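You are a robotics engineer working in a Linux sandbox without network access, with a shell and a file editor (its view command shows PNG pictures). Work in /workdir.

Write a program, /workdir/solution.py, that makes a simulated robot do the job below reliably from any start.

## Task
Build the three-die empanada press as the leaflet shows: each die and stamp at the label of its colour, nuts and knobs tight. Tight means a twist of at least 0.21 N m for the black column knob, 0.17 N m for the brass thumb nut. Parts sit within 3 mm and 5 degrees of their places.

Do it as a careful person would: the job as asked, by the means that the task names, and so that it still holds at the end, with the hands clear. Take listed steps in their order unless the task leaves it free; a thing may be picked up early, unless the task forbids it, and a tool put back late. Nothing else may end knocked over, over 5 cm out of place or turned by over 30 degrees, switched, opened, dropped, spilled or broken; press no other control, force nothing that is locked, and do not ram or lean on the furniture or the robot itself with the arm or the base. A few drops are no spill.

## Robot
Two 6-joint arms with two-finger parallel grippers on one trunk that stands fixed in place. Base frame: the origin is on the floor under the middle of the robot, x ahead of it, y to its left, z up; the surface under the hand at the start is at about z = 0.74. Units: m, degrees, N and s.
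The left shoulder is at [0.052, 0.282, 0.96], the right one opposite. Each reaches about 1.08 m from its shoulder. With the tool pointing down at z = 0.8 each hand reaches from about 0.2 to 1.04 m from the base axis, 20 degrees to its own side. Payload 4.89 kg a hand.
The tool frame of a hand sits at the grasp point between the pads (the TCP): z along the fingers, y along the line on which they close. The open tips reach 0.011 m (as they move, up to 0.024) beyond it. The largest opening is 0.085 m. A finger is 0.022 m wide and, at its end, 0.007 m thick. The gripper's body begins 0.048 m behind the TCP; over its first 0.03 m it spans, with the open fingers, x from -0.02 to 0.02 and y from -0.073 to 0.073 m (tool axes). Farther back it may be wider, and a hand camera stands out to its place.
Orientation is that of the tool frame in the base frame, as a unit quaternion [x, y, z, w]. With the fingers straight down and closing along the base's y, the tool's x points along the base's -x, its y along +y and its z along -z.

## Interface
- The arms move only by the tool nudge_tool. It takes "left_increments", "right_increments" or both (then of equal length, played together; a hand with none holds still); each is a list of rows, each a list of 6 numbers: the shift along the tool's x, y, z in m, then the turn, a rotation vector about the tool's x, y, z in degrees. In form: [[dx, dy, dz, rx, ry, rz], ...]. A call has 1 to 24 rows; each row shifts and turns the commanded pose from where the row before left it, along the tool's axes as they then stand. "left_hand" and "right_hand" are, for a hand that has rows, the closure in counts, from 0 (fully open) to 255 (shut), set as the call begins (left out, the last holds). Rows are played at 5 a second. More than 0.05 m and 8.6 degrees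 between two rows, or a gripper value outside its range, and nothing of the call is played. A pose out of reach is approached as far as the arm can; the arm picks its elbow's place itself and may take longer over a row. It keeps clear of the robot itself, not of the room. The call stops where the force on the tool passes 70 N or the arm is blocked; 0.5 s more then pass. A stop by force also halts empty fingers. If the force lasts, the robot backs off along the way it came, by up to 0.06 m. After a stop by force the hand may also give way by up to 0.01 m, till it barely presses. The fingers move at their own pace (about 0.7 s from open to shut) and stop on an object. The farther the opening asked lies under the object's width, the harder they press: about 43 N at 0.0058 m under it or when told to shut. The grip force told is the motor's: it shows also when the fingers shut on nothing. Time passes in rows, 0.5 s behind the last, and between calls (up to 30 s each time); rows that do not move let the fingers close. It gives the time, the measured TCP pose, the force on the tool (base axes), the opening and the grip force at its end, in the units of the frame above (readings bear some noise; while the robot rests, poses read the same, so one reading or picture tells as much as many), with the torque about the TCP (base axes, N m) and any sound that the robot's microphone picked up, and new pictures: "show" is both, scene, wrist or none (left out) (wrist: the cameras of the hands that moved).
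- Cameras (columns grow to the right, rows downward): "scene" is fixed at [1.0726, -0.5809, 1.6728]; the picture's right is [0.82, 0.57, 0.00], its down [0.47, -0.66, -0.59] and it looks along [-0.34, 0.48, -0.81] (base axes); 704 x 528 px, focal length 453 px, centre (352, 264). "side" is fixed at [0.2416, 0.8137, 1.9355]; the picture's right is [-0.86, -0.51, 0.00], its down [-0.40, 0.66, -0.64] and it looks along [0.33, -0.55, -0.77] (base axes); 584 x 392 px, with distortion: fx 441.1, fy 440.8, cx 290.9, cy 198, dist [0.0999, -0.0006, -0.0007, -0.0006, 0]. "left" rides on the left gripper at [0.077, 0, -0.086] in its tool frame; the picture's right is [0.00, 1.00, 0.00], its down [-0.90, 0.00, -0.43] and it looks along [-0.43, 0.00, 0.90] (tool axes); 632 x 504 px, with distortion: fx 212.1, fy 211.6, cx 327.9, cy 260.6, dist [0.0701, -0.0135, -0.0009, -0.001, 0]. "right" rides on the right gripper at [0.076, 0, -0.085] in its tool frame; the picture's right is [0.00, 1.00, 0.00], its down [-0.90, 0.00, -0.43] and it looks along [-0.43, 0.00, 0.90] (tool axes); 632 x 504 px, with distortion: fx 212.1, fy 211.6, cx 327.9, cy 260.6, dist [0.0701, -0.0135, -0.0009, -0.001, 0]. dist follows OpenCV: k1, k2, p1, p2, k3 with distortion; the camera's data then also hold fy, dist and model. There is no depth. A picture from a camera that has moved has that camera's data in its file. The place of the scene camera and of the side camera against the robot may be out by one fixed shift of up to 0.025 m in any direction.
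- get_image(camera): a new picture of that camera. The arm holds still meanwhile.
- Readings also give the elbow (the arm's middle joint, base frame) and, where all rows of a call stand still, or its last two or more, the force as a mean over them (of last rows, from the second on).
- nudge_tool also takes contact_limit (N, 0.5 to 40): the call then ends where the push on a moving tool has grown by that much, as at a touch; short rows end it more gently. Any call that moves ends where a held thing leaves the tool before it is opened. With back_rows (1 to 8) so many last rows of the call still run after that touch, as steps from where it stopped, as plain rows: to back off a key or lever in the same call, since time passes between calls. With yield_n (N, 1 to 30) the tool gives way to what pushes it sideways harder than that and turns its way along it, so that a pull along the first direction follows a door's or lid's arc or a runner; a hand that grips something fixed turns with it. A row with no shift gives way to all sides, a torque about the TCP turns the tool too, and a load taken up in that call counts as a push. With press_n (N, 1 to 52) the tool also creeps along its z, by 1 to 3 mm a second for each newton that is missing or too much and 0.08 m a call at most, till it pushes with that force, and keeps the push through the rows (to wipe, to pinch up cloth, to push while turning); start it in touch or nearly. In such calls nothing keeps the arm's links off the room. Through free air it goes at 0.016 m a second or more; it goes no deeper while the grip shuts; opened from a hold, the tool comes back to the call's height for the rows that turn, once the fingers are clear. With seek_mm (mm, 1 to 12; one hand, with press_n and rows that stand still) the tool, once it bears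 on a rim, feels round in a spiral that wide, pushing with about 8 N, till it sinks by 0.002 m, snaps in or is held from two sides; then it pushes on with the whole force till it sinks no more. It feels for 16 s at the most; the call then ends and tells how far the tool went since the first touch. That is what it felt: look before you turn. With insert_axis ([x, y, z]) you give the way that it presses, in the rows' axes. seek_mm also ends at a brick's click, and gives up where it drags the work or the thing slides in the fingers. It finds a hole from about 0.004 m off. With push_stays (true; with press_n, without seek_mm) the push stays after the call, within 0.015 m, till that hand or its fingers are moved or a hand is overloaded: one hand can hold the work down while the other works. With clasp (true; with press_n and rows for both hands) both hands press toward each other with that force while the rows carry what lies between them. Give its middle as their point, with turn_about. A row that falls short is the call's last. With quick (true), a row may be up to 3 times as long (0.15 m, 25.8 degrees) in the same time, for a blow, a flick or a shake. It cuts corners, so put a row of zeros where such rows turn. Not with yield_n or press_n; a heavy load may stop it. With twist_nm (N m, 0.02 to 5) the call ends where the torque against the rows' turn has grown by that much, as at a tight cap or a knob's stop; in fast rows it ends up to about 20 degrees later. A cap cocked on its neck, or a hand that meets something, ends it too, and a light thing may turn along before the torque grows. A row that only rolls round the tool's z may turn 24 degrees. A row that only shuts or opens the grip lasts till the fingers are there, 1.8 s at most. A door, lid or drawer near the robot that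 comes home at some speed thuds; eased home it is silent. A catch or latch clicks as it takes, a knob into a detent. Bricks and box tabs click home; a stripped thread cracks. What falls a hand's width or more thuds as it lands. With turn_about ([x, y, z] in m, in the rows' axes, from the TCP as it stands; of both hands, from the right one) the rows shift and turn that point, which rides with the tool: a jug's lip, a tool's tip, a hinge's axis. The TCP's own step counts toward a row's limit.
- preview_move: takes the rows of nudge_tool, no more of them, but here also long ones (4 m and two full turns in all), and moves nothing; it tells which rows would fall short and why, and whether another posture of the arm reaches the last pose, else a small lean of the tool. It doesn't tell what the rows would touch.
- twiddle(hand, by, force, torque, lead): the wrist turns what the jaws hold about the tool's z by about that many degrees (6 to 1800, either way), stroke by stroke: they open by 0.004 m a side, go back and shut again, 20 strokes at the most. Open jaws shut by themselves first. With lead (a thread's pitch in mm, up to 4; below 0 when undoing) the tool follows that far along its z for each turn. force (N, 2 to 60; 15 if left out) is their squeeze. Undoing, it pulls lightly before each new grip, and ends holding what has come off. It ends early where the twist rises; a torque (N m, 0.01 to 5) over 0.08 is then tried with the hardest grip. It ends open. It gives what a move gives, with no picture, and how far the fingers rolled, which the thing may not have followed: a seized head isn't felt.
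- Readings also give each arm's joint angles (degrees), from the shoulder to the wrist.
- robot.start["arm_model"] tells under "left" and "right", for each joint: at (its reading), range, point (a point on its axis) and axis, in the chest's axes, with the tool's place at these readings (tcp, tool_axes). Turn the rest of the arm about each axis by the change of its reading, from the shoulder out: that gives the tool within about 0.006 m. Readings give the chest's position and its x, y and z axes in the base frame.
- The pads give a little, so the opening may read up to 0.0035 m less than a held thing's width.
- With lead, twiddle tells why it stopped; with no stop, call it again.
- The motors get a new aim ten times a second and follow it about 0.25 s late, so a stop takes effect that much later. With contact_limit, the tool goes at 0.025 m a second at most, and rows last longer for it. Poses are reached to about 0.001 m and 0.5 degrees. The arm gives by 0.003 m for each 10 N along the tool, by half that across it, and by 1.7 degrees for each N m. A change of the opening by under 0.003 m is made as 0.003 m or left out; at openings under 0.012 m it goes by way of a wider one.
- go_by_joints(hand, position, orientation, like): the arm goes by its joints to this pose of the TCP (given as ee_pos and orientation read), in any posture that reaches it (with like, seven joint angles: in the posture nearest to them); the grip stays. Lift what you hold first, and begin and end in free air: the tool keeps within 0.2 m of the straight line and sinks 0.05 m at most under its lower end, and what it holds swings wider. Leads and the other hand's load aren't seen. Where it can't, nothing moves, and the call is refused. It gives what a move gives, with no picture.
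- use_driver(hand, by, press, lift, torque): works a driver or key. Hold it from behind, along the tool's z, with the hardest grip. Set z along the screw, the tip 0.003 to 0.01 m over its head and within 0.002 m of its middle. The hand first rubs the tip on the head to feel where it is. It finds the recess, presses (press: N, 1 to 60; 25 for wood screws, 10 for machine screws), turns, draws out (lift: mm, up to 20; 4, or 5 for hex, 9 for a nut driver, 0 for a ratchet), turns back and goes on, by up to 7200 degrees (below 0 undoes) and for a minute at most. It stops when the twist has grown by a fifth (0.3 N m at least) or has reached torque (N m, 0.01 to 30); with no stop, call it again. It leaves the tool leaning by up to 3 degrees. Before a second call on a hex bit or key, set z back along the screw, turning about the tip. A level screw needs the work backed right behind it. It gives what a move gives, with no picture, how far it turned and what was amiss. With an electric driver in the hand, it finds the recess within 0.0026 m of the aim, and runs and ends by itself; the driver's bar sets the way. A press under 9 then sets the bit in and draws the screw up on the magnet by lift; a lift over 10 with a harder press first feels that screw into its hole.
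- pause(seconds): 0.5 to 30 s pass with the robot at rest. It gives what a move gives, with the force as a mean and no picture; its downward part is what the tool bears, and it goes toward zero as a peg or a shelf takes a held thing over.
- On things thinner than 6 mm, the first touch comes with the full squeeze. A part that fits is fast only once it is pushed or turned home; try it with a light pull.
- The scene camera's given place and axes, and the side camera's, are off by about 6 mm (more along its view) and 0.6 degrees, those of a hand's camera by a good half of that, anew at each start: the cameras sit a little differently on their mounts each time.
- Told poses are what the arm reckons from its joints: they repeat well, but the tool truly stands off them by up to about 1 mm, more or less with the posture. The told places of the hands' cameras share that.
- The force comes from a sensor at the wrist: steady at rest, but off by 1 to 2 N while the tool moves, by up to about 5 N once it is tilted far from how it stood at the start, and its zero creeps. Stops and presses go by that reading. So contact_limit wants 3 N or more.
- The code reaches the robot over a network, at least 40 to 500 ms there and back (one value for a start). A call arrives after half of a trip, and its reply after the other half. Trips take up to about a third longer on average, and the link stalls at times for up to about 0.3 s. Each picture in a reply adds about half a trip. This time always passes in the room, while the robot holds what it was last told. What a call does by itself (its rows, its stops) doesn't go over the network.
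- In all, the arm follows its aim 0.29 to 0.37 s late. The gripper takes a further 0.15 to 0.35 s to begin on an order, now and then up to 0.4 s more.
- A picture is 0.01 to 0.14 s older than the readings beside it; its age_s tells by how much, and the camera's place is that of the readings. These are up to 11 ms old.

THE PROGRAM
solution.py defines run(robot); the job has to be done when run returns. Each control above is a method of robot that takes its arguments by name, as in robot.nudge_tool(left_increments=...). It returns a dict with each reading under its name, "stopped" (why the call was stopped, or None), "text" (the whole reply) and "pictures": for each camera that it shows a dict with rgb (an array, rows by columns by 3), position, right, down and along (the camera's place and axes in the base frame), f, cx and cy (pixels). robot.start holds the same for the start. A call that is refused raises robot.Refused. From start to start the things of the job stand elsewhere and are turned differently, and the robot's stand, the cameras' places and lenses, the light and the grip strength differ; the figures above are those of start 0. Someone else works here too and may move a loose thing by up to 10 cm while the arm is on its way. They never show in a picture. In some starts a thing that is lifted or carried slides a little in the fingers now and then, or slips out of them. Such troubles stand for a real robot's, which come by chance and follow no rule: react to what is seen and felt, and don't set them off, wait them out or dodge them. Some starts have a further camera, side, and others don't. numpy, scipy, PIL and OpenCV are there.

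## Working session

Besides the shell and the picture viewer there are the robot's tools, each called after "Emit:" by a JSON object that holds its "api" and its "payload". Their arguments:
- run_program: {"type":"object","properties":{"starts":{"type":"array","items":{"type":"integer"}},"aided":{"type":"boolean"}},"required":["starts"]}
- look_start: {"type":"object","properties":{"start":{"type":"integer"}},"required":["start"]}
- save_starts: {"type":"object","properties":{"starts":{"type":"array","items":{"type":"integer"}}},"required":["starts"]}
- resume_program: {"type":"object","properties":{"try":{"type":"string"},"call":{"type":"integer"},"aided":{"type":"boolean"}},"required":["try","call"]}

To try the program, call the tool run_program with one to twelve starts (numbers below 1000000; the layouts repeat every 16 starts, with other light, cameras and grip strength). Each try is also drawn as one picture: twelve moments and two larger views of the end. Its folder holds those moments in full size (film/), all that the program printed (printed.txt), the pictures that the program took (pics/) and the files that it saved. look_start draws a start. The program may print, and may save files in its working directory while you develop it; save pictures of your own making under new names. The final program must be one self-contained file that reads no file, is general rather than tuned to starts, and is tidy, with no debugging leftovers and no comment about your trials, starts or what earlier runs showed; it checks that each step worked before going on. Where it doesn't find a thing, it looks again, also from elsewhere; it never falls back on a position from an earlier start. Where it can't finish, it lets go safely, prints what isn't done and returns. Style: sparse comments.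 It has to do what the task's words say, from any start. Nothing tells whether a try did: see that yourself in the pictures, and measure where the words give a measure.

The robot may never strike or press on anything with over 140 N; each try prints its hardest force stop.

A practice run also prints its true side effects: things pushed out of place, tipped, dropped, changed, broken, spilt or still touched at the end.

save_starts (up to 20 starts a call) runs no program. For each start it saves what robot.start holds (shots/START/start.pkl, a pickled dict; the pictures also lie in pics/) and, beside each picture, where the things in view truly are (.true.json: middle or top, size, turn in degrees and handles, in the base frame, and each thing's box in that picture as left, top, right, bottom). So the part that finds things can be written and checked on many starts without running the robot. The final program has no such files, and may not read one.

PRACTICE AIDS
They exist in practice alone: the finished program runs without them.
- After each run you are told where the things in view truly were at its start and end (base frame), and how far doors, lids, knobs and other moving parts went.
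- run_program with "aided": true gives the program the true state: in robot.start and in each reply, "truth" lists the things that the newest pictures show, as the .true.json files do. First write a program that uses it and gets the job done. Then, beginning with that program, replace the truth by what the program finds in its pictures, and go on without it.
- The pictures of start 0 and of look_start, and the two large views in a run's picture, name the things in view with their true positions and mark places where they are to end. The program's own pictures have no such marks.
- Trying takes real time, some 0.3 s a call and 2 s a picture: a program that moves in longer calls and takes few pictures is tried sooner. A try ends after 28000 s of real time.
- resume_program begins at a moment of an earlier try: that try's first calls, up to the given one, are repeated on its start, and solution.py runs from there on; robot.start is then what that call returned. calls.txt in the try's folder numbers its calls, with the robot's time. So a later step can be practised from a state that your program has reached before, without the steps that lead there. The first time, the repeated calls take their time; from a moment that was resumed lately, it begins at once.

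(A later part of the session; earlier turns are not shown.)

Emit:
{"api": "run_program", "payload": {"starts": [1,2,4,9,13,14]}}

```text
start 1: the program ran to its end; ended at 45 s after 13 calls; force stops 0; side effects: none; picture: runs/006_start1/film.png
truly, at the start (base frame, m): red empanada die middle [0.754, 0.375, 0.75], turned -84.0 degrees; ejector pad middle [0.885, 0.11, 0.746], turned 86.0 degrees; red flavour stamp middle [0.775, -0.259, 0.757], turned 58.0 degrees; yellow empanada die middle [0.778, 0.278, 0.75], turned -94.0 degrees; ejector pad middle [0.937, 0.472, 0.746], turned 96.0 degrees; yellow flavour stamp middle [0.744, -0.201, 0.757], turned 44.0 degrees; green empanada die middle [0.96, 0.351, 0.75], turned 16.0 degrees; ejector pad middle [0.7, 0.273, 0.746], turned -115.0 degrees; green flavour stamp middle [0.717, -0.264, 0.757], turned 162.0 degrees; crimping platen middle [0.74, 0.051, 0.763], turned -83.0 degrees; blue clamp bar middle [0.891, -0.053, 0.745], turned -74.0 degrees; return spring middle [0.933, 0.229, 0.767], turned -96.0 degrees; stop collar middle [0.834, -0.343, 0.744], turned -126.0 degrees; return spring middle [0.938, 0.286, 0.767], turned -61.0 degrees; stop collar middle [0.971, -0.219, 0.744], turned 61.0 degrees; black column knob middle [0.816, -0.402, 0.751], turned -35.0 degrees
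truly, at the end (base frame, m): red empanada die middle [0.754, 0.375, 0.75], turned -84.0 degrees; ejector pad middle [0.885, 0.11, 0.746], turned 86.0 degrees; red flavour stamp middle [0.775, -0.259, 0.757], turned 58.0 degrees; yellow empanada die middle [0.778, 0.278, 0.75], turned -94.0 degrees; ejector pad middle [0.937, 0.472, 0.746], turned 96.0 degrees; yellow flavour stamp middle [0.744, -0.201, 0.757], turned 44.0 degrees; green empanada die middle [0.96, 0.351, 0.75], turned 16.0 degrees; ejector pad middle [0.7, 0.273, 0.746], turned -115.0 degrees; green flavour stamp middle [0.717, -0.264, 0.757], turned 162.0 degrees; crimping platen middle [0.74, 0.051, 0.763], turned -83.0 degrees; blue clamp bar middle [0.891, -0.053, 0.745], turned -74.0 degrees; return spring middle [0.933, 0.229, 0.767], turned -96.0 degrees; stop collar middle [0.834, -0.343, 0.744], turned -126.0 degrees; return spring middle [0.938, 0.286, 0.767], turned -61.0 degrees; stop collar middle [0.971, -0.219, 0.744], turned 61.0 degrees; black column knob middle [0.816, -0.402, 0.751], turned -35.0 degrees
 t 6.0 p [0.7601 0.5005 0.9799] err [ 0.1  0.5 -0.1] rot [-0.14  0.07  0.21] F [-0.2, -0.8, 0.1] M [0.09, -0.07, 0.02] w 0.0851 0.1 stop None []
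 t 8.8 p [0.7591 0.2597 0.9795] err [-0.9 -0.3 -0.5] rot [ 0.14 -0.06 -0.21] F [0.4, 0.0, 0.1] M [-0.02, 0.07, -0.01] w 0.0851 0.1 stop None []
 t 11.6 p [0.8798 0.0801 0.93  ] err [-0.2  0.1  0. ] rot [0.22 0.09 0.07] F [-0.1, -1.1, 1.2] M [0.06, 0.08, 0.09] w 0.0851 0.0 stop None []
 t 16.1 p [0.8801 0.1602 0.9502] err [0.1 0.2 0.2] rot [-0.16 -0.2  -0.03] F [0.5, -1.0, 0.0] M [0.12, 0.08, 0.04] w 0.0851 0.0 stop None []
 t 19.9 p [0.8806 0.07   0.9101] err [ 0.6 -0.   0.1] rot [-0.18  0.14 -0.01] F [0.1, -1.7, 1.7] M [0.08, 0.19, 0.2] w 0.0851 0.1 stop None []
 t 23.8 p [0.7199 0.34   0.9704] err [-0.1  0.   0.4] rot [ 0.   -0.13  0.04] F [0.7, -0.5, 0.1] M [0.07, 0.09, 0.03] w 0.0851 0.0 stop None []
UNREACH [0.55, 0.6, 1.1] [-35.04484343   2.003806     0.          94.25564859  96.25945459
  90.         174.95515657] 0.26061587686338716
 t 27.2 p [ 0.7599 -0.4199  0.9807] err [-0.1  0.1  0.7] rot [0.1  0.07 0.13] F [0.1, 0.9, -0.6] M [-0.13, 0.0, -0.03] w 0.0851 0.1 stop None []
 t 30.0 p [ 0.7594 -0.1796  0.9793] err [-0.6  0.4 -0.7] rot [0.1  0.05 0.13] F [-0.1, 1.3, -0.2] M [-0.17, -0.01, -0.04] w 0.0851 0.1 stop None []
 t 32.8 p [ 8.800e-01 -6.000e-04  9.303e-01] err [ 0.  -0.6  0.3] rot [-0.07  0.09 -0.14] F [-0.4, 0.8, -1.2] M [-0.11, -0.12, -0.04] w 0.0851 0.0 stop None []
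 t 37.2 p [ 0.8806 -0.08    0.95  ] err [ 0.6  0.  -0. ] rot [-0.03 -0.36  0.16] F [0.6, 1.1, -0.3] M [-0.14, 0.08, -0.04] w 0.0851 0.1 stop None []
 t 41.1 p [0.8803 0.0103 0.9098] err [ 0.3  0.3 -0.2] rot [ 0.09 -0.11 -0.14] F [-0.4, 0.9, -1.0] M [-0.13, -0.13, -0.04] w 0.0851 0.1 stop None []
 t 44.7 p [ 0.7203 -0.2603  0.972 ] err [ 0.3 -0.3  2. ] rot [-0.41  0.18 -0.09] F [0.1, 1.6, 0.4] M [-0.22, 0.04, -0.03] w 0.0851 0.0 stop None []

start 2: the program ran to its end; ended at 43 s after 13 calls; force stops 0; side effects: none; picture: runs/006_start2/film.png
truly, at the start (base frame, m): red empanada die middle [0.71, 0.379, 0.75], turned -85.0 degrees; ejector pad middle [0.998, 0.494, 0.746], turned 146.0 degrees; red flavour stamp middle [0.7, -0.102, 0.757], turned 65.0 degrees; yellow empanada die middle [0.797, 0.254, 0.75], turned -55.0 degrees; ejector pad middle [0.677, 0.604, 0.746], turned -78.0 degrees; yellow flavour stamp middle [0.707, -0.047, 0.757], turned 177.0 degrees; green empanada die middle [0.853, 0.362, 0.75], turned -39.0 degrees; ejector pad middle [0.695, 0.483, 0.746], turned -58.0 degrees; green flavour stamp middle [0.792, -0.235, 0.757], turned -144.0 degrees; crimping platen middle [0.686, 0.158, 0.763], turned -90.0 degrees; blue clamp bar middle [0.872, -0.02, 0.745], turned -104.0 degrees; return spring middle [0.646, 0.541, 0.767], turned -13.0 degrees; stop collar middle [0.758, 0.017, 0.744], turned 25.0 degrees; return spring middle [0.903, 0.258, 0.767], turned -19.0 degrees; stop collar middle [0.898, -0.241, 0.744], turned -106.0 degrees; black column knob middle [0.872, -0.339, 0.751], turned 153.0 degrees
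truly, at the end (base frame, m): red empanada die middle [0.71, 0.379, 0.75], turned -85.0 degrees; ejector pad middle [0.998, 0.494, 0.746], turned 146.0 degrees; red flavour stamp middle [0.7, -0.102, 0.757], turned 65.0 degrees; yellow empanada die middle [0.797, 0.254, 0.75], turned -55.0 degrees; ejector pad middle [0.677, 0.604, 0.746], turned -78.0 degrees; yellow flavour stamp middle [0.707, -0.047, 0.757], turned 177.0 degrees; green empanada die middle [0.853, 0.362, 0.75], turned -39.0 degrees; ejector pad middle [0.695, 0.483, 0.746], turned -58.0 degrees; green flavour stamp middle [0.792, -0.235, 0.757], turned -144.0 degrees; crimping platen middle [0.686, 0.158, 0.763], turned -90.0 degrees; blue clamp bar middle [0.872, -0.02, 0.745], turned -104.0 degrees; return spring middle [0.646, 0.541, 0.767], turned -13.0 degrees; stop collar middle [0.758, 0.017, 0.744], turned 25.0 degrees; return spring middle [0.903, 0.258, 0.767], turned -19.0 degrees; stop collar middle [0.898, -0.241, 0.744], turned -106.0 degrees; black column knob middle [0.872, -0.339, 0.751], turned 153.0 degrees
 t 6.5 p [0.7596 0.4996 0.9795] err [-0.4 -0.4 -0.5] rot [0.11 0.05 0.01] F [-0.4, -0.7, -0.4] M [0.09, -0.08, 0.0] w 0.0853 0.0 stop None []
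 t 9.1 p [0.7594 0.2604 0.9807] err [-0.6  0.4  0.7] rot [0.23 0.05 0.03] F [-0.4, -0.1, -0.8] M [0.02, -0.07, -0.01] w 0.0853 0.1 stop None []
 t 11.7 p [0.8803 0.0794 0.9305] err [ 0.3 -0.6  0.5] rot [-0.4   0.2   0.12] F [0.1, -0.6, -1.6] M [0.05, -0.11, 0.03] w 0.0853 0.1 stop None []
 t 15.9 p [0.8808 0.1598 0.9507] err [ 0.8 -0.2  0.7] rot [ 0.14 -0.12 -0.31] F [0.1, -0.8, -0.9] M [0.11, -0.04, 0.02] w 0.0853 0.0 stop None []
 t 19.6 p [0.8797 0.0695 0.9099] err [-0.3 -0.5 -0.1] rot [-0.11 -0.36  0.25] F [0.3, -0.4, -0.7] M [0.03, -0.03, 0.02] w 0.0853 0.1 stop None []
 t 23.4 p [0.7202 0.3404 0.9708] err [0.2 0.4 0.8] rot [ 0.19  0.26 -0.18] F [0.0, 0.1, -0.6] M [0.0, -0.02, -0.03] w 0.0853 0.1 stop None []
UNREACH [0.55, 0.6, 1.1] [-35.04484343   2.003806     0.          94.25564859  96.25945459
  90.         174.95515657] 0.26061587686338716
 t 26.6 p [ 0.759  -0.4189  0.9796] err [-1.   1.1 -0.4] rot [-0.04  0.07  0.34] F [0.3, -0.1, -0.6] M [0.03, 0.0, 0.05] w 0.0853 0.0 stop None []
 t 29.2 p [ 0.76   -0.18    0.9808] err [-0.   0.   0.8] rot [-0.08 -0.17 -0.24] F [1.1, -0.5, -0.5] M [0.09, 0.1, 0.05] w 0.0853 0.0 stop None []
 t 31.9 p [8.796e-01 9.000e-04 9.302e-01] err [-0.4  0.9  0.2] rot [0.22 0.34 0.07] F [1.3, -1.3, -0.8] M [0.21, 0.07, 0.15] w 0.0853 0.0 stop None []
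 t 36.1 p [ 0.8805 -0.0808  0.9499] err [ 0.5 -0.8 -0.1] rot [-0.16 -0.2  -0.03] F [1.4, -0.2, -0.8] M [0.07, 0.14, 0.03] w 0.0853 0.1 stop None []
 t 39.7 p [0.8794 0.01   0.9103] err [-0.6 -0.   0.3] rot [ 0.38 -0.02  0.09] F [2.2, -2.0, -1.4] M [0.23, 0.07, 0.22] w 0.0853 0.0 stop None []
 t 43.1 p [ 0.7199 -0.2589  0.971 ] err [-0.1  1.1  1. ] rot [-0.45 -0.05 -0.09] F [1.6, -0.4, -0.2] M [0.07, 0.2, 0.03] w 0.0853 0.2 stop None []

start 4: the program ran to its end; ended at 43 s after 13 calls; force stops 0; side effects: none; picture: runs/006_start4/film.png
truly, at the start (base frame, m): red empanada die middle [0.691, 0.326, 0.75], turned -72.0 degrees; ejector pad middle [0.829, 0.508, 0.746], turned 169.0 degrees; red flavour stamp middle [0.734, -0.192, 0.757], turned 23.0 degrees; yellow empanada die middle [0.78, 0.358, 0.75], turned -73.0 degrees; ejector pad middle [0.726, 0.578, 0.746], turned -130.0 degrees; yellow flavour stamp middle [0.717, -0.136, 0.757], turned -108.0 degrees; green empanada die middle [0.901, 0.303, 0.75], turned 93.0 degrees; ejector pad middle [0.689, 0.502, 0.746], turned 116.0 degrees; green flavour stamp middle [0.701, -0.291, 0.757], turned -89.0 degrees; crimping platen middle [0.735, 0.084, 0.763], turned 100.0 degrees; blue clamp bar middle [0.854, 0.002, 0.745], turned -74.0 degrees; return spring middle [0.955, 0.393, 0.767], turned -126.0 degrees; stop collar middle [0.939, -0.196, 0.744], turned -137.0 degrees; return spring middle [0.76, 0.465, 0.767], turned 158.0 degrees; stop collar middle [0.811, -0.335, 0.744], turned -174.0 degrees; black column knob middle [0.792, -0.244, 0.751], turned -48.0 degrees
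truly, at the end (base frame, m): red empanada die middle [0.691, 0.326, 0.75], turned -72.0 degrees; ejector pad middle [0.829, 0.508, 0.746], turned 169.0 degrees; red flavour stamp middle [0.734, -0.192, 0.757], turned 23.0 degrees; yellow empanada die middle [0.78, 0.358, 0.75], turned -73.0 degrees; ejector pad middle [0.726, 0.578, 0.746], turned -130.0 degrees; yellow flavour stamp middle [0.717, -0.136, 0.757], turned -108.0 degrees; green empanada die middle [0.901, 0.303, 0.75], turned 93.0 degrees; ejector pad middle [0.689, 0.502, 0.746], turned 116.0 degrees; green flavour stamp middle [0.701, -0.291, 0.757], turned -89.0 degrees; crimping platen middle [0.735, 0.084, 0.763], turned 100.0 degrees; blue clamp bar middle [0.854, 0.002, 0.745], turned -74.0 degrees; return spring middle [0.955, 0.393, 0.767], turned -126.0 degrees; stop collar middle [0.939, -0.196, 0.744], turned -137.0 degrees; return spring middle [0.76, 0.465, 0.767], turned 158.0 degrees; stop collar middle [0.811, -0.335, 0.744], turned -174.0 degrees; black column knob middle [0.792, -0.244, 0.751], turned -48.0 degrees
 t 6.9 p [0.76   0.5006 0.9797] err [ 0.   0.6 -0.3] rot [ 0.14 -0.06 -0.21] F [0.6, -0.5, 0.3] M [0.08, 0.08, 0.01] w 0.0851 0.0 stop None []
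 t 9.5 p [0.7604 0.2595 0.9805] err [ 0.4 -0.5  0.5] rot [-0.1   0.07 -0.13] F [0.4, -0.7, 0.1] M [0.1, 0.05, 0.02] w 0.0851 0.1 stop None []
 t 12.1 p [0.8812 0.0802 0.9304] err [1.2 0.2 0.4] rot [ 0.22 -0.02  0.43] F [1.0, -0.9, -0.5] M [0.12, 0.09, 0.06] w 0.0851 0.1 stop None []
 t 16.3 p [0.8804 0.1604 0.9498] err [ 0.4  0.4 -0.2] rot [-0.09  0.05  0.07] F [-0.1, -0.5, 0.3] M [0.07, 0.0, 0.03] w 0.0851 0.0 stop None []
 t 19.9 p [0.8802 0.0697 0.9102] err [ 0.2 -0.3  0.2] rot [-0.1  -0.21 -0.12] F [0.9, -1.5, -0.1] M [0.19, 0.12, 0.15] w 0.0851 0.0 stop None []
 t 23.7 p [0.7205 0.3404 0.9703] err [0.5 0.4 0.3] rot [-0.04  0.11  0.02] F [0.4, 0.0, -0.1] M [0.02, 0.04, -0.01] w 0.0851 0.0 stop None []
UNREACH [0.55, 0.6, 1.1] [-35.04484343   2.003806     0.          94.25564859  96.25945459
  90.         174.95515657] 0.26061587686338716
 t 26.9 p [ 0.761  -0.4196  0.9798] err [ 1.   0.4 -0.2] rot [ 0.24  0.07 -0.08] F [0.3, 0.3, -0.1] M [-0.02, 0.04, 0.01] w 0.0851 0.1 stop None []
 t 29.5 p [ 0.7596 -0.1803  0.9801] err [-0.4 -0.3  0.1] rot [ 0.14  0.18 -0.21] F [-0.2, 0.2, 0.3] M [-0.03, -0.01, 0.01] w 0.0851 0.2 stop None []
 t 32.1 p [8.794e-01 2.000e-04 9.302e-01] err [-0.6  0.2  0.2] rot [-0.29  0.09  0.15] F [0.4, 0.7, 0.1] M [-0.08, 0.06, -0.03] w 0.0851 0.1 stop None []
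 t 36.3 p [ 0.8807 -0.0798  0.9503] err [0.7 0.2 0.3] rot [ 0.21 -0.44  0.2 ] F [-0.2, 0.4, 0.2] M [-0.04, 0.0, -0.01] w 0.0851 0.0 stop None []
 t 39.9 p [0.8802 0.0099 0.9089] err [ 0.2 -0.1 -1.1] rot [-0.12  0.12 -0.49] F [0.6, 0.6, 0.2] M [-0.05, 0.09, -0.02] w 0.0851 0.1 stop None []
 t 43.3 p [ 0.7216 -0.261   0.9706] err [ 1.6 -1.   0.6] rot [-0.01  0.12  0.43] F [-0.1, 0.8, -0.1] M [-0.09, -0.01, -0.01] w 0.0851 0.0 stop None []

start 9: the program ran to its end; ended at 42 s after 13 calls; force stops 0; side effects: none; picture: runs/006_start9/film.png
truly, at the start (base frame, m): red empanada die middle [0.651, 0.261, 0.75], turned -99.0 degrees; ejector pad middle [0.96, 0.419, 0.746], turned 84.0 degrees; red flavour stamp middle [0.751, -0.239, 0.757], turned 106.0 degrees; yellow empanada die middle [0.752, 0.303, 0.75], turned 118.0 degrees; ejector pad middle [0.636, 0.345, 0.746], turned 167.0 degrees; yellow flavour stamp middle [0.678, -0.22, 0.757], turned 70.0 degrees; green empanada die middle [0.82, 0.156, 0.75], turned 114.0 degrees; ejector pad middle [0.792, 0.455, 0.746], turned 158.0 degrees; green flavour stamp middle [0.639, -0.337, 0.757], turned -85.0 degrees; crimping platen middle [0.647, 0.038, 0.763], turned -89.0 degrees; blue clamp bar middle [0.746, -0.034, 0.745], turned -68.0 degrees; return spring middle [0.743, 0.378, 0.767], turned -77.0 degrees; stop collar middle [0.988, -0.178, 0.744], turned -125.0 degrees; return spring middle [0.859, 0.238, 0.767], turned 34.0 degrees; stop collar middle [0.963, -0.334, 0.744], turned -115.0 degrees; black column knob middle [0.726, -0.367, 0.751], turned 87.0 degrees
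truly, at the end (base frame, m): red empanada die middle [0.651, 0.261, 0.75], turned -99.0 degrees; ejector pad middle [0.96, 0.419, 0.746], turned 84.0 degrees; red flavour stamp middle [0.751, -0.239, 0.757], turned 106.0 degrees; yellow empanada die middle [0.752, 0.303, 0.75], turned 118.0 degrees; ejector pad middle [0.636, 0.345, 0.746], turned 167.0 degrees; yellow flavour stamp middle [0.678, -0.22, 0.757], turned 70.0 degrees; green empanada die middle [0.82, 0.156, 0.75], turned 114.0 degrees; ejector pad middle [0.792, 0.455, 0.746], turned 158.0 degrees; green flavour stamp middle [0.639, -0.337, 0.757], turned -85.0 degrees; crimping platen middle [0.647, 0.038, 0.763], turned -89.0 degrees; blue clamp bar middle [0.746, -0.034, 0.745], turned -68.0 degrees; return spring middle [0.743, 0.378, 0.767], turned -77.0 degrees; stop collar middle [0.988, -0.178, 0.744], turned -125.0 degrees; return spring middle [0.859, 0.238, 0.767], turned 34.0 degrees; stop collar middle [0.963, -0.334, 0.744], turned -115.0 degrees; black column knob middle [0.726, -0.367, 0.751], turned 87.0 degrees
 t 6.5 p [0.7595 0.5007 0.9802] err [-0.5  0.7  0.2] rot [-0.34 -0.06 -0.04] F [-0.4, -0.9, 0.7] M [0.15, 0.0, 0.05] w 0.0853 0.0 stop None []
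 t 9.1 p [0.7605 0.2593 0.9781] err [ 0.5 -0.7 -1.9] rot [0.55 0.18 0.19] F [-0.1, -0.1, -0.1] M [0.04, 0.01, 0.02] w 0.0853 0.1 stop None []
 t 11.7 p [0.8802 0.0801 0.9317] err [0.2 0.1 1.7] rot [-0.29 -0.17 -0.21] F [-0.8, -0.2, 0.6] M [0.06, -0.02, 0.04] w 0.0853 0.1 stop None []
 t 15.9 p [0.8794 0.1599 0.9502] err [-0.6 -0.1  0.2] rot [ 0.02 -0.12  0.33] F [0.2, -0.9, -0.2] M [0.16, 0.01, 0.04] w 0.0853 0.1 stop None []
 t 19.5 p [0.8797 0.0703 0.9095] err [-0.3  0.3 -0.5] rot [-0.03  0.16 -0.07] F [-0.4, -0.2, -0.5] M [0.08, -0.09, 0.04] w 0.0853 0.0 stop None []
 t 22.9 p [0.7208 0.3398 0.9706] err [ 0.8 -0.2  0.6] rot [ 0.13 -0.11 -0.06] F [0.2, -0.2, 0.3] M [0.05, 0.04, 0.02] w 0.0853 0.2 stop None []
UNREACH [0.55, 0.6, 1.1] [-35.04484343   2.003806     0.          94.25564859  96.25945459
  90.         174.95515657] 0.26061587686338716
 t 26.1 p [ 0.7599 -0.4199  0.9791] err [-0.1  0.1 -0.9] rot [-0.13 -0.06  0.1 ] F [0.7, 0.3, -0.4] M [-0.03, 0.05, -0.03] w 0.0853 0.1 stop None []
 t 28.6 p [ 0.7599 -0.1799  0.9809] err [-0.1  0.1  0.9] rot [-0.13 -0.06  0.1 ] F [0.6, 0.5, -0.1] M [-0.04, 0.08, -0.01] w 0.0853 0.1 stop None []
 t 31.2 p [ 8.810e-01 -3.000e-04  9.309e-01] err [ 1.  -0.3  0.9] rot [ 0.25  0.2  -0.4 ] F [1.6, 0.7, -0.8] M [-0.05, 0.09, -0.05] w 0.0853 0.1 stop None []
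 t 35.4 p [ 0.8801 -0.0807  0.9501] err [ 0.1 -0.7  0.1] rot [0.23 0.05 0.12] F [1.3, 0.8, -0.5] M [-0.08, 0.12, -0.04] w 0.0853 0.0 stop None []
 t 39.0 p [0.8805 0.0105 0.9091] err [ 0.5  0.5 -0.9] rot [ 0.06  0.   -0.04] F [2.0, 1.0, -0.6] M [-0.06, 0.08, -0.13] w 0.0853 0.0 stop None []
 t 42.4 p [ 0.72   -0.2601  0.9707] err [ 0.  -0.1  0.7] rot [-0.36 -0.06  0.15] F [1.4, 0.4, 0.0] M [-0.04, 0.18, -0.03] w 0.0853 0.1 stop None []

start 13: the program ran to its end; ended at 44 s after 13 calls; force stops 0; side effects: none; picture: runs/006_start13/film.png
truly, at the start (base frame, m): red empanada die middle [0.716, 0.121, 0.75], turned 150.0 degrees; ejector pad middle [1.014, 0.201, 0.746], turned 98.0 degrees; red flavour stamp middle [0.681, -0.309, 0.757], turned -100.0 degrees; yellow empanada die middle [0.83, 0.127, 0.75], turned 76.0 degrees; ejector pad middle [0.672, 0.394, 0.746], turned 17.0 degrees; yellow flavour stamp middle [0.759, -0.382, 0.757], turned -86.0 degrees; green empanada die middle [0.862, 0.322, 0.75], turned -68.0 degrees; ejector pad middle [0.637, 0.213, 0.746], turned -102.0 degrees; green flavour stamp middle [0.749, -0.469, 0.757], turned -34.0 degrees; crimping platen middle [0.652, -0.105, 0.763], turned -88.0 degrees; blue clamp bar middle [0.759, -0.108, 0.745], turned 84.0 degrees; return spring middle [0.836, 0.025, 0.767], turned 24.0 degrees; stop collar middle [0.777, -0.293, 0.744], turned 82.0 degrees; return spring middle [0.827, 0.433, 0.767], turned 91.0 degrees; stop collar middle [0.644, -0.502, 0.744], turned -176.0 degrees; black column knob middle [0.661, -0.42, 0.751], turned -66.0 degrees
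truly, at the end (base frame, m): red empanada die middle [0.716, 0.121, 0.75], turned 150.0 degrees; ejector pad middle [1.014, 0.201, 0.746], turned 98.0 degrees; red flavour stamp middle [0.681, -0.309, 0.757], turned -100.0 degrees; yellow empanada die middle [0.83, 0.127, 0.75], turned 76.0 degrees; ejector pad middle [0.672, 0.394, 0.746], turned 17.0 degrees; yellow flavour stamp middle [0.759, -0.382, 0.757], turned -86.0 degrees; green empanada die middle [0.862, 0.322, 0.75], turned -68.0 degrees; ejector pad middle [0.637, 0.213, 0.746], turned -102.0 degrees; green flavour stamp middle [0.749, -0.469, 0.757], turned -34.0 degrees; crimping platen middle [0.652, -0.105, 0.763], turned -88.0 degrees; blue clamp bar middle [0.759, -0.108, 0.745], turned 84.0 degrees; return spring middle [0.836, 0.025, 0.767], turned 24.0 degrees; stop collar middle [0.777, -0.293, 0.744], turned 82.0 degrees; return spring middle [0.827, 0.433, 0.767], turned 91.0 degrees; stop collar middle [0.644, -0.502, 0.744], turned -176.0 degrees; black column knob middle [0.661, -0.42, 0.751], turned -66.0 degrees
 t 6.0 p [0.7599 0.5001 0.9802] err [-0.1  0.1  0.2] rot [ 0.14 -0.06 -0.21] F [-0.4, -0.5, 0.1] M [0.1, -0.05, 0.01] w 0.0852 0.0 stop None []
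 t 8.8 p [0.7609 0.2598 0.9798] err [ 0.9 -0.2 -0.2] rot [-0.36  0.18  0.07] F [-0.2, 1.0, 0.2] M [-0.09, -0.03, -0.03] w 0.0852 0.1 stop None []
 t 11.6 p [0.8804 0.08   0.9304] err [ 0.4 -0.   0.4] rot [ 0.11 -0.17  0.03] F [-0.3, 0.8, 0.2] M [-0.04, -0.03, -0.07] w 0.0852 0.1 stop None []
 t 16.0 p [0.88   0.16   0.9497] err [ 0.   0.  -0.3] rot [0.12 0.13 0.27] F [0.1, 0.2, -0.4] M [0.02, -0.02, -0.02] w 0.0852 0.1 stop None []
 t 19.8 p [0.8803 0.0704 0.91  ] err [0.3 0.4 0. ] rot [-0.01 -0.1  -0.07] F [-0.2, 0.6, -0.5] M [0.0, -0.11, -0.07] w 0.0852 0.0 stop None []
 t 23.4 p [0.7197 0.3404 0.9699] err [-0.3  0.4 -0.1] rot [-0.1  -0.15 -0.09] F [0.1, -0.3, -0.4] M [0.08, -0.01, 0.01] w 0.0852 0.1 stop None []
UNREACH [0.55, 0.6, 1.1] [-35.04484343   2.003806     0.          94.25564859  96.25945459
  90.         174.95515657] 0.26061587686338716
 t 26.8 p [ 0.7595 -0.4195  0.9805] err [-0.5  0.5  0.5] rot [-0.03 -0.06  0.23] F [0.0, 0.3, 1.3] M [-0.08, 0.04, -0.01] w 0.0852 0.1 stop None []
 t 29.6 p [ 0.7606 -0.1799  0.9803] err [0.6 0.1 0.3] rot [-0.18 -0.06 -0.37] F [-0.1, 0.3, 1.6] M [-0.05, 0.04, -0.02] w 0.0852 0.1 stop None []
 t 32.2 p [8.797e-01 8.000e-04 9.310e-01] err [-0.3  0.8  1. ] rot [ 0.33 -0.02  0.1 ] F [0.1, 1.4, 2.6] M [-0.18, 0.21, -0.13] w 0.0852 0.0 stop None []
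 t 36.6 p [ 0.8806 -0.0803  0.9503] err [ 0.6 -0.3  0.3] rot [0.04 0.21 0.25] F [-0.2, 1.0, 1.3] M [-0.15, 0.04, -0.07] w 0.0852 0.1 stop None []
 t 40.4 p [0.8797 0.009  0.9096] err [-0.3 -1.  -0.4] rot [ 0.03 -0.1  -0.29] F [0.0, 1.4, 2.8] M [-0.1, 0.24, -0.15] w 0.0852 0.1 stop None []
 t 44.0 p [ 0.7212 -0.2591  0.9703] err [1.2 0.9 0.3] rot [-0.15 -0.09  0.31] F [0.0, 0.3, 0.7] M [-0.04, 0.01, 0.0] w 0.0852 0.0 stop None []

start 14: the program ran to its end; ended at 41 s after 13 calls; force stops 0; side effects: none; picture: runs/006_start14/film.png
truly, at the start (base frame, m): red empanada die middle [0.737, 0.329, 0.75], turned -68.0 degrees; ejector pad middle [0.862, 0.32, 0.746], turned -123.0 degrees; red flavour stamp middle [0.842, -0.209, 0.757], turned -147.0 degrees; yellow empanada die middle [0.961, 0.392, 0.75], turned -109.0 degrees; ejector pad middle [0.916, 0.132, 0.746], turned -147.0 degrees; yellow flavour stamp middle [0.731, -0.18, 0.757], turned -12.0 degrees; green empanada die middle [0.795, 0.442, 0.75], turned 34.0 degrees; ejector pad middle [0.938, 0.51, 0.746], turned -32.0 degrees; green flavour stamp middle [0.734, -0.234, 0.757], turned 120.0 degrees; crimping platen middle [0.732, 0.092, 0.763], turned -93.0 degrees; blue clamp bar middle [0.891, -0.013, 0.745], turned -90.0 degrees; return spring middle [0.84, 0.522, 0.767], turned -79.0 degrees; stop collar middle [0.955, -0.251, 0.744], turned 169.0 degrees; return spring middle [0.717, 0.484, 0.767], turned -90.0 degrees; stop collar middle [0.945, -0.188, 0.744], turned -13.0 degrees; black column knob middle [0.908, -0.302, 0.751], turned -102.0 degrees
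truly, at the end (base frame, m): red empanada die middle [0.737, 0.329, 0.75], turned -68.0 degrees; ejector pad middle [0.862, 0.32, 0.746], turned -123.0 degrees; red flavour stamp middle [0.842, -0.209, 0.757], turned -147.0 degrees; yellow empanada die middle [0.961, 0.392, 0.75], turned -109.0 degrees; ejector pad middle [0.916, 0.132, 0.746], turned -147.0 degrees; yellow flavour stamp middle [0.731, -0.18, 0.757], turned -12.0 degrees; green empanada die middle [0.795, 0.442, 0.75], turned 34.0 degrees; ejector pad middle [0.938, 0.51, 0.746], turned -32.0 degrees; green flavour stamp middle [0.734, -0.234, 0.757], turned 120.0 degrees; crimping platen middle [0.732, 0.092, 0.763], turned -93.0 degrees; blue clamp bar middle [0.891, -0.013, 0.745], turned -90.0 degrees; return spring middle [0.84, 0.522, 0.767], turned -79.0 degrees; stop collar middle [0.955, -0.251, 0.744], turned 169.0 degrees; return spring middle [0.717, 0.484, 0.767], turned -90.0 degrees; stop collar middle [0.945, -0.188, 0.744], turned -13.0 degrees; black column knob middle [0.908, -0.302, 0.751], turned -102.0 degrees
 t 6.0 p [0.7592 0.501  0.9801] err [-0.8  1.   0.1] rot [0.1  0.18 0.13] F [-1.0, -0.1, 0.0] M [0.01, -0.15, 0.02] w 0.0853 0.1 stop None []
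 t 8.6 p [0.7596 0.2592 0.9802] err [-0.4 -0.8  0.2] rot [0.21 0.07 0.14] F [-0.6, 0.4, -0.1] M [-0.04, -0.08, 0.0] w 0.0853 0.1 stop None []
 t 11.1 p [0.8793 0.0792 0.9316] err [-0.7 -0.8  1.6] rot [-0.47 -0.02 -0.03] F [-2.2, 0.3, 0.0] M [0.0, -0.23, 0.0] w 0.0853 0.1 stop None []
 t 15.3 p [0.8804 0.1608 0.9507] err [0.4 0.8 0.7] rot [ 0.   -0.36  0.  ] F [-1.3, -0.1, -0.3] M [0.02, -0.18, 0.0] w 0.0853 0.0 stop None []
 t 18.8 p [0.8796 0.0703 0.9089] err [-0.4  0.3 -1.1] rot [ 0.31  0.44 -0.05] F [-2.8, 0.7, -0.1] M [-0.05, -0.29, -0.1] w 0.0853 0.1 stop None []
 t 22.1 p [0.7208 0.3401 0.9689] err [ 0.8  0.1 -1.1] rot [-0.04 -0.35 -0.33] F [-0.7, 0.5, 0.1] M [-0.07, -0.1, -0.03] w 0.0853 0.1 stop None []
UNREACH [0.55, 0.6, 1.1] [-35.04484343   2.003806     0.          94.25564859  96.25945459
  90.         174.95515657] 0.26061587686338716
 t 25.3 p [ 0.76   -0.419   0.9795] err [-0.   1.  -0.5] rot [-0.03 -0.06  0.23] F [-0.1, 0.7, -0.1] M [-0.12, -0.01, -0.01] w 0.0853 0.1 stop None []
 t 27.8 p [ 0.7603 -0.1807  0.9802] err [ 0.3 -0.7  0.2] rot [0.08 0.3  0.24] F [1.1, 0.1, -0.1] M [-0.04, 0.14, 0.01] w 0.0853 0.1 stop None []
 t 30.4 p [ 8.810e-01 -4.000e-04  9.303e-01] err [ 1.  -0.4  0.3] rot [-0.3  -0.17 -0.58] F [1.9, 1.1, -0.3] M [-0.17, 0.19, -0.11] w 0.0853 0.0 stop None []
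 t 34.5 p [ 0.8807 -0.0802  0.9493] err [ 0.7 -0.2 -0.7] rot [ 0.25  0.21 -0.04] F [0.2, 1.3, -0.5] M [-0.21, 0.01, -0.06] w 0.0853 0.1 stop None []
 t 38.0 p [0.8798 0.0096 0.9101] err [-0.2 -0.4  0.1] rot [-0.15 -0.19  0.14] F [1.6, 1.0, -0.6] M [-0.15, 0.11, -0.14] w 0.0853 0.0 stop None []
 t 41.4 p [ 0.7201 -0.2604  0.9692] err [ 0.1 -0.4 -0.8] rot [ 0.35 -0.06  0.13] F [-0.1, 0.7, -0.3] M [-0.12, -0.01, -0.01] w 0.0853 0.1 stop None []
```

```bash
cd /workdir/runs; ls -la --time-style=full-iso . | tail -8; cat 006*/printed.txt | cut -c1-200
```

```text
drwxr-xr-x  4 agent agent 4096 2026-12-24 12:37:36.871413484 +0000 004_start0
drwxr-xr-x  4 agent agent 4096 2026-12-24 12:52:13.627374110 +0000 005_start0
drwxr-xr-x  4 agent agent 4096 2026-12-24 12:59:13.763355242 +0000 006_start1
drwxr-xr-x  4 agent agent 4096 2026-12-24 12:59:17.811355060 +0000 006_start13
drwxr-xr-x  4 agent agent 4096 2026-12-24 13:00:00.063353162 +0000 006_start14
drwxr-xr-x  4 agent agent 4096 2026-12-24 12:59:14.611355204 +0000 006_start2
drwxr-xr-x  4 agent agent 4096 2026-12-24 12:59:18.115355046 +0000 006_start4
drwxr-xr-x  4 agent agent 4096 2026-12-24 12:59:58.387353238 +0000 006_start9
 t 6.0 p [0.7601 0.5005 0.9799] err [ 0.1  0.5 -0.1] rot [-0.14  0.07  0.21] F [-0.2, -0.8, 0.1] M [0.09, -0.07, 0.02] w 0.0851 0.1 stop None []
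 t 8.8 p [0.7591 0.2597 0.9795] err [-0.9 -0.3 -0.5] rot [ 0.14 -0.06 -0.21] F [0.4, 0.0, 0.1] M [-0.02, 0.07, -0.01] w 0.0851 0.1 stop None []
 t 11.6 p [0.8798 0.0801 0.93  ] err [-0.2  0.1  0. ] rot [0.22 0.09 0.07] F [-0.1, -1.1, 1.2] M [0.06, 0.08, 0.09] w 0.0851 0.0 stop None []
 t 16.1 p [0.8801 0.1602 0.9502] err [0.1 0.2 0.2] rot [-0.16 -0.2  -0.03] F [0.5, -1.0, 0.0] M [0.12, 0.08, 0.04] w 0.0851 0.0 stop None []
 t 19.9 p [0.8806 0.07   0.9101] err [ 0.6 -0.   0.1] rot [-0.18  0.14 -0.01] F [0.1, -1.7, 1.7] M [0.08, 0.19, 0.2] w 0.0851 0.1 stop None []
 t 23.8 p [0.7199 0.34   0.9704] err [-0.1  0.   0.4] rot [ 0.   -0.13  0.04] F [0.7, -0.5, 0.1] M [0.07, 0.09, 0.03] w 0.0851 0.0 stop None []
UNREACH [0.55, 0.6, 1.1] [-35.04484343   2.003806     0.          94.25564859  96.25945459
  90.         174.95515657] 0.26061587686338716
 t 27.2 p [ 0.7599 -0.4199  0.9807] err [-0.1  0.1  0.7] rot [0.1  0.07 0.13] F [0.1, 0.9, -0.6] M [-0.13, 0.0, -0.03] w 0.0851 0.1 stop None []
 t 30.0 p [ 0.7594 -0.1796  0.9793] err [-0.6  0.4 -0.7] rot [0.1  0.05 0.13] F [-0.1, 1.3, -0.2] M [-0.17, -0.01, -0.04] w 0.0851 0.1 stop None []
 t 32.8 p [ 8.800e-01 -6.000e-04  9.303e-01] err [ 0.  -0.6  0.3] rot [-0.07  0.09 -0.14] F [-0.4, 0.8, -1.2] M [-0.11, -0.12, -0.04] w 0.0851 0.0 stop None []
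 t 37.2 p [ 0.8806 -0.08    0.95  ] err [ 0.6  0.  -0. ] rot [-0.03 -0.36  0.16] F [0.6, 1.1, -0.3] M [-0.14, 0.08, -0.04] w 0.0851 0.1 stop None []
 t 41.1 p [0.8803 0.0103 0.9098] err [ 0.3  0.3 -0.2] rot [ 0.09 -0.11 -0.14] F [-0.4, 0.9, -1.0] M [-0.13, -0.13, -0.04] w 0.0851 0.1 stop None []
 t 44.7 p [ 0.7203 -0.2603  0.972 ] err [ 0.3 -0.3  2. ] rot [-0.41  0.18 -0.09] F [0.1, 1.6, 0.4] M [-0.22, 0.04, -0.03] w 0.0851 0.0 stop None []
 t 6.0 p [0.7599 0.5001 0.9802] err [-0.1  0.1  0.2] rot [ 0.14 -0.06 -0.21] F [-0.4, -0.5, 0.1] M [0.1, -0.05, 0.01] w 0.0852 0.0 stop None []
 t 8.8 p [0.7609 0.2598 0.9798] err [ 0.9 -0.2 -0.2] rot [-0.36  0.18  0.07] F [-0.2, 1.0, 0.2] M [-0.09, -0.03, -0.03] w 0.0852 0.1 stop None []
 t 11.6 p [0.8804 0.08   0.9304] err [ 0.4 -0.   0.4] rot [ 0.11 -0.17  0.03] F [-0.3, 0.8, 0.2] M [-0.04, -0.03, -0.07] w 0.0852 0.1 stop None []
 t 16.0 p [0.88   0.16   0.9497] err [ 0.   0.  -0.3] rot [0.12 0.13 0.27] F [0.1, 0.2, -0.4] M [0.02, -0.02, -0.02] w 0.0852 0.1 stop None []
 t 19.8 p [0.8803 0.0704 0.91  ] err [0.3 0.4 0. ] rot [-0.01 -0.1  -0.07] F [-0.2, 0.6, -0.5] M [0.0, -0.11, -0.07] w 0.0852 0.0 stop None []
 t 23.4 p [0.7197 0.3404 0.9699] err [-0.3  0.4 -0.1] rot [-0.1  -0.15 -0.09] F [0.1, -0.3, -0.4] M [0.08, -0.01, 0.01] w 0.0852 0.1 stop None []
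UNREACH [0.55, 0.6, 1.1] [-35.04484343   2.003806     0.          94.25564859  96.25945459
  90.         174.95515657] 0.26061587686338716
 t 26.8 p [ 0.7595 -0.4195  0.9805] err [-0.5  0.5  0.5] rot [-0.03 -0.06  0.23] F [0.0, 0.3, 1.3] M [-0.08, 0.04, -0.01] w 0.0852 0.1 stop None []
 t 29.6 p [ 0.7606 -0.1799  0.9803] err [0.6 0.1 0.3] rot [-0.18 -0.06 -0.37] F [-0.1, 0.3, 1.6] M [-0.05, 0.04, -0.02] w 0.0852 0.1 stop None []
 t 32.2 p [8.797e-01 8.000e-04 9.310e-01] err [-0.3  0.8  1. ] rot [ 0.33 -0.02  0.1 ] F [0.1, 1.4, 2.6] M [-0.18, 0.21, -0.13] w 0.0852 0.0 stop None []
 t 36.6 p [ 0.8806 -0.0803  0.9503] err [ 0.6 -0.3  0.3] rot [0.04 0.21 0.25] F [-0.2, 1.0, 1.3] M [-0.15, 0.04, -0.07] w 0.0852 0.1 stop None []
 t 40.4 p [0.8797 0.009  0.9096] err [-0.3 -1.  -0.4] rot [ 0.03 -0.1  -0.29] F [0.0, 1.4, 2.8] M [-0.1, 0.24, -0.15] w 0.0852 0.1 stop None []
 t 44.0 p [ 0.7212 -0.2591  0.9703] err [1.2 0.9 0.3] rot [-0.15 -0.09  0.31] F [0.0, 0.3, 0.7] M [-0.04, 0.01, 0.0] w 0.0852 0.0 stop None []
 t 6.0 p [0.7592 0.501  0.9801] err [-0.8  1.   0.1] rot [0.1  0.18 0.13] F [-1.0, -0.1, 0.0] M [0.01, -0.15, 0.02] w 0.0853 0.1 stop None []
 t 8.6 p [0.7596 0.2592 0.9802] err [-0.4 -0.8  0.2] rot [0.21 0.07 0.14] F [-0.6, 0.4, -0.1] M [-0.04, -0.08, 0.0] w 0.0853 0.1 stop None []
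 t 11.1 p [0.8793 0.0792 0.9316] err [-0.7 -0.8  1.6] rot [-0.47 -0.02 -0.03] F [-2.2, 0.3, 0.0] M [0.0, -0.23, 0.0] w 0.0853 0.1 stop None []
 t 15.3 p [0.8804 0.1608 0.9507] err [0.4 0.8 0.7] rot [ 0.   -0.36  0.  ] F [-1.3, -0.1, -0.3] M [0.02, -0.18, 0.0] w 0.0853 0.0 stop None []
 t 18.8 p [0.8796 0.0703 0.9089] err [-0.4  0.3 -1.1] rot [ 0.31  0.44 -0.05] F [-2.8, 0.7, -0.1] M [-0.05, -0.29, -0.1] w 0.0853 0.1 stop None []
 t 22.1 p [0.7208 0.3401 0.9689] err [ 0.8  0.1 -1.1] rot [-0.04 -0.35 -0.33] F [-0.7, 0.5, 0.1] M [-0.07, -0.1, -0.03] w 0.0853 0.1 stop None []
UNREACH [0.55, 0.6, 1.1] [-35.04484343   2.003806     0.          94.25564859  96.25945459
  90.         174.95515657] 0.26061587686338716
 t 25.3 p [ 0.76   -0.419   0.9795] err [-0.   1.  -0.5] rot [-0.03 -0.06  0.23] F [-0.1, 0.7, -0.1] M [-0.12, -0.01, -0.01] w 0.0853 0.1 stop None []
 t 27.8 p [ 0.7603 -0.1807  0.9802] err [ 0.3 -0.7  0.2] rot [0.08 0.3  0.24] F [1.1, 0.1, -0.1] M [-0.04, 0.14, 0.01] w 0.0853 0.1 stop None []
 t 30.4 p [ 8.810e-01 -4.000e-04  9.303e-01] err [ 1.  -0.4  0.3] rot [-0.3  -0.17 -0.58] F [1.9, 1.1, -0.3] M [-0.17, 0.19, -0.11] w 0.0853 0.0 stop None []
 t 34.5 p [ 0.8807 -0.0802  0.9493] err [ 0.7 -0.2 -0.7] rot [ 0.25  0.21 -0.04] F [0.2, 1.3, -0.5] M [-0.21, 0.01, -0.06] w 0.0853 0.1 stop None []
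 t 38.0 p [0.8798 0.0096 0.9101] err [-0.2 -0.4  0.1] rot [-0.15 -0.19  0.14] F [1.6, 1.0, -0.6] M [-0.15, 0.11, -0.14] w 0.0853 0.0 stop None []
 t 41.4 p [ 0.7201 -0.2604  0.9692] err [ 0.1 -0.4 -0.8] rot [ 0.35 -0.06  0.13] F [-0.1, 0.7, -0.3] M [-0.12, -0.01, -0.01] w 0.0853 0.1 stop None []
 t 6.5 p [0.7596 0.4996 0.9795] err [-0.4 -0.4 -0.5] rot [0.11 0.05 0.01] F [-0.4, -0.7, -0.4] M [0.09, -0.08, 0.0] w 0.0853 0.0 stop None []
 t 9.1 p [0.7594 0.2604 0.9807] err [-0.6  0.4  0.7] rot [0.23 0.05 0.03] F [-0.4, -0.1, -0.8] M [0.02, -0.07, -0.01] w 0.0853 0.1 stop None []
 t 11.7 p [0.8803 0.0794 0.9305] err [ 0.3 -0.6  0.5] rot [-0.4   0.2   0.12] F [0.1, -0.6, -1.6] M [0.05, -0.11, 0.03] w 0.0853 0.1 stop None []
 t 15.9 p [0.8808 0.1598 0.9507] err [ 0.8 -0.2  0.7] rot [ 0.14 -0.12 -0.31] F [0.1, -0.8, -0.9] M [0.11, -0.04, 0.02] w 0.0853 0.0 stop None []
 t 19.6 p [0.8797 0.0695 0.9099] err [-0.3 -0.5 -0.1] rot [-0.11 -0.36  0.25] F [0.3, -0.4, -0.7] M [0.03, -0.03, 0.02] w 0.0853 0.1 stop None []
 t 23.4 p [0.7202 0.3404 0.9708] err [0.2 0.4 0.8] rot [ 0.19  0.26 -0.18] F [0.0, 0.1, -0.6] M [0.0, -0.02, -0.03] w 0.0853 0.1 stop None []
UNREACH [0.55, 0.6, 1.1] [-35.04484343   2.003806     0.          94.25564859  96.25945459
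  90.         174.95515657] 0.26061587686338716
 t 26.6 p [ 0.759  -0.4189  0.9796] err [-1.   1.1 -0.4] rot [-0.04  0.07  0.34] F [0.3, -0.1, -0.6] M [0.03, 0.0, 0.05] w 0.0853 0.0 stop None []
 t 29.2 p [ 0.76   -0.18    0.9808] err [-0.   0.   0.8] rot [-0.08 -0.17 -0.24] F [1.1, -0.5, -0.5] M [0.09, 0.1, 0.05] w 0.0853 0.0 stop None []
 t 31.9 p [8.796e-01 9.000e-04 9.302e-01] err [-0.4  0.9  0.2] rot [0.22 0.34 0.07] F [1.3, -1.3, -0.8] M [0.21, 0.07, 0.15] w 0.0853 0.0 stop None []
 t 36.1 p [ 0.8805 -0.0808  0.9499] err [ 0.5 -0.8 -0.1] rot [-0.16 -0.2  -0.03] F [1.4, -0.2, -0.8] M [0.07, 0.14, 0.03] w 0.0853 0.1 stop None []
 t 39.7 p [0.8794 0.01   0.9103] err [-0.6 -0.   0.3] rot [ 0.38 -0.02  0.09] F [2.2, -2.0, -1.4] M [0.23, 0.07, 0.22] w 0.0853 0.0 stop None []
 t 43.1 p [ 0.7199 -0.2589  0.971 ] err [-0.1  1.1  1. ] rot [-0.45 -0.05 -0.09] F [1.6, -0.4, -0.2] M [0.07, 0.2, 0.03] w 0.0853 0.2 stop None []
 t 6.9 p [0.76   0.5006 0.9797] err [ 0.   0.6 -0.3] rot [ 0.14 -0.06 -0.21] F [0.6, -0.5, 0.3] M [0.08, 0.08, 0.01] w 0.0851 0.0 stop None []
 t 9.5 p [0.7604 0.2595 0.9805] err [ 0.4 -0.5  0.5] rot [-0.1   0.07 -0.13] F [0.4, -0.7, 0.1] M [0.1, 0.05, 0.02] w 0.0851 0.1 stop None []
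 t 12.1 p [0.8812 0.0802 0.9304] err [1.2 0.2 0.4] rot [ 0.22 -0.02  0.43] F [1.0, -0.9, -0.5] M [0.12, 0.09, 0.06] w 0.0851 0.1 stop None []
 t 16.3 p [0.8804 0.1604 0.9498] err [ 0.4  0.4 -0.2] rot [-0.09  0.05  0.07] F [-0.1, -0.5, 0.3] M [0.07, 0.0, 0.03] w 0.0851 0.0 stop None []
 t 19.9 p [0.8802 0.0697 0.9102] err [ 0.2 -0.3  0.2] rot [-0.1  -0.21 -0.12] F [0.9, -1.5, -0.1] M [0.19, 0.12, 0.15] w 0.0851 0.0 stop None []
 t 23.7 p [0.7205 0.3404 0.9703] err [0.5 0.4 0.3] rot [-0.04  0.11  0.02] F [0.4, 0.0, -0.1] M [0.02, 0.04, -0.01] w 0.0851 0.0 stop None []
UNREACH [0.55, 0.6, 1.1] [-35.04484343   2.003806     0.          94.25564859  96.25945459
  90.         174.95515657] 0.26061587686338716
 t 26.9 p [ 0.761  -0.4196  0.9798] err [ 1.   0.4 -0.2] rot [ 0.24  0.07 -0.08] F [0.3, 0.3, -0.1] M [-0.02, 0.04, 0.01] w 0.0851 0.1 stop None []
 t 29.5 p [ 0.7596 -0.1803  0.9801] err [-0.4 -0.3  0.1] rot [ 0.14  0.18 -0.21] F [-0.2, 0.2, 0.3] M [-0.03, -0.01, 0.01] w 0.0851 0.2 stop None []
 t 32.1 p [8.794e-01 2.000e-04 9.302e-01] err [-0.6  0.2  0.2] rot [-0.29  0.09  0.15] F [0.4, 0.7, 0.1] M [-0.08, 0.06, -0.03] w 0.0851 0.1 stop None []
 t 36.3 p [ 0.8807 -0.0798  0.9503] err [0.7 0.2 0.3] rot [ 0.21 -0.44  0.2 ] F [-0.2, 0.4, 0.2] M [-0.04, 0.0, -0.01] w 0.0851 0.0 stop None []
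 t 39.9 p [0.8802 0.0099 0.9089] err [ 0.2 -0.1 -1.1] rot [-0.12  0.12 -0.49] F [0.6, 0.6, 0.2] M [-0.05, 0.09, -0.02] w 0.0851 0.1 stop None []
 t 43.3 p [ 0.7216 -0.261   0.9706] err [ 1.6 -1.   0.6] rot [-0.01  0.12  0.43] F [-0.1, 0.8, -0.1] M [-0.09, -0.01, -0.01] w 0.0851 0.0 stop None []
 t 6.5 p [0.7595 0.5007 0.9802] err [-0.5  0.7  0.2] rot [-0.34 -0.06 -0.04] F [-0.4, -0.9, 0.7] M [0.15, 0.0, 0.05] w 0.0853 0.0 stop None []
 t 9.1 p [0.7605 0.2593 0.9781] err [ 0.5 -0.7 -1.9] rot [0.55 0.18 0.19] F [-0.1, -0.1, -0.1] M [0.04, 0.01, 0.02] w 0.0853 0.1 stop None []
 t 11.7 p [0.8802 0.0801 0.9317] err [0.2 0.1 1.7] rot [-0.29 -0.17 -0.21] F [-0.8, -0.2, 0.6] M [0.06, -0.02, 0.04] w 0.0853 0.1 stop None []
 t 15.9 p [0.8794 0.1599 0.9502] err [-0.6 -0.1  0.2] rot [ 0.02 -0.12  0.33] F [0.2, -0.9, -0.2] M [0.16, 0.01, 0.04] w 0.0853 0.1 stop None []
 t 19.5 p [0.8797 0.0703 0.9095] err [-0.3  0.3 -0.5] rot [-0.03  0.16 -0.07] F [-0.4, -0.2, -0.5] M [0.08, -0.09, 0.04] w 0.0853 0.0 stop None []
 t 22.9 p [0.7208 0.3398 0.9706] err [ 0.8 -0.2  0.6] rot [ 0.13 -0.11 -0.06] F [0.2, -0.2, 0.3] M [0.05, 0.04, 0.02] w 0.0853 0.2 stop None []
UNREACH [0.55, 0.6, 1.1] [-35.04484343   2.003806     0.          94.25564859  96.25945459
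  90.         174.95515657] 0.26061587686338716
 t 26.1 p [ 0.7599 -0.4199  0.9791] err [-0.1  0.1 -0.9] rot [-0.13 -0.06  0.1 ] F [0.7, 0.3, -0.4] M [-0.03, 0.05, -0.03] w 0.0853 0.1 stop None []
 t 28.6 p [ 0.7599 -0.1799  0.9809] err [-0.1  0.1  0.9] rot [-0.13 -0.06  0.1 ] F [0.6, 0.5, -0.1] M [-0.04, 0.08, -0.01] w 0.0853 0.1 stop None []
 t 31.2 p [ 8.810e-01 -3.000e-04  9.309e-01] err [ 1.  -0.3  0.9] rot [ 0.25  0.2  -0.4 ] F [1.6, 0.7, -0.8] M [-0.05, 0.09, -0.05] w 0.0853 0.1 stop None []
 t 35.4 p [ 0.8801 -0.0807  0.9501] err [ 0.1 -0.7  0.1] rot [0.23 0.05 0.12] F [1.3, 0.8, -0.5] M [-0.08, 0.12, -0.04] w 0.0853 0.0 stop None []
 t 39.0 p [0.8805 0.0105 0.9091] err [ 0.5  0.5 -0.9] rot [ 0.06  0.   -0.04] F [2.0, 1.0, -0.6] M [-0.06, 0.08, -0.13] w 0.0853 0.0 stop None []
 t 42.4 p [ 0.72   -0.2601  0.9707] err [ 0.  -0.1  0.7] rot [-0.36 -0.06  0.15] F [1.4, 0.4, 0.0] M [-0.04, 0.18, -0.03] w 0.0853 0.1 stop None []
```

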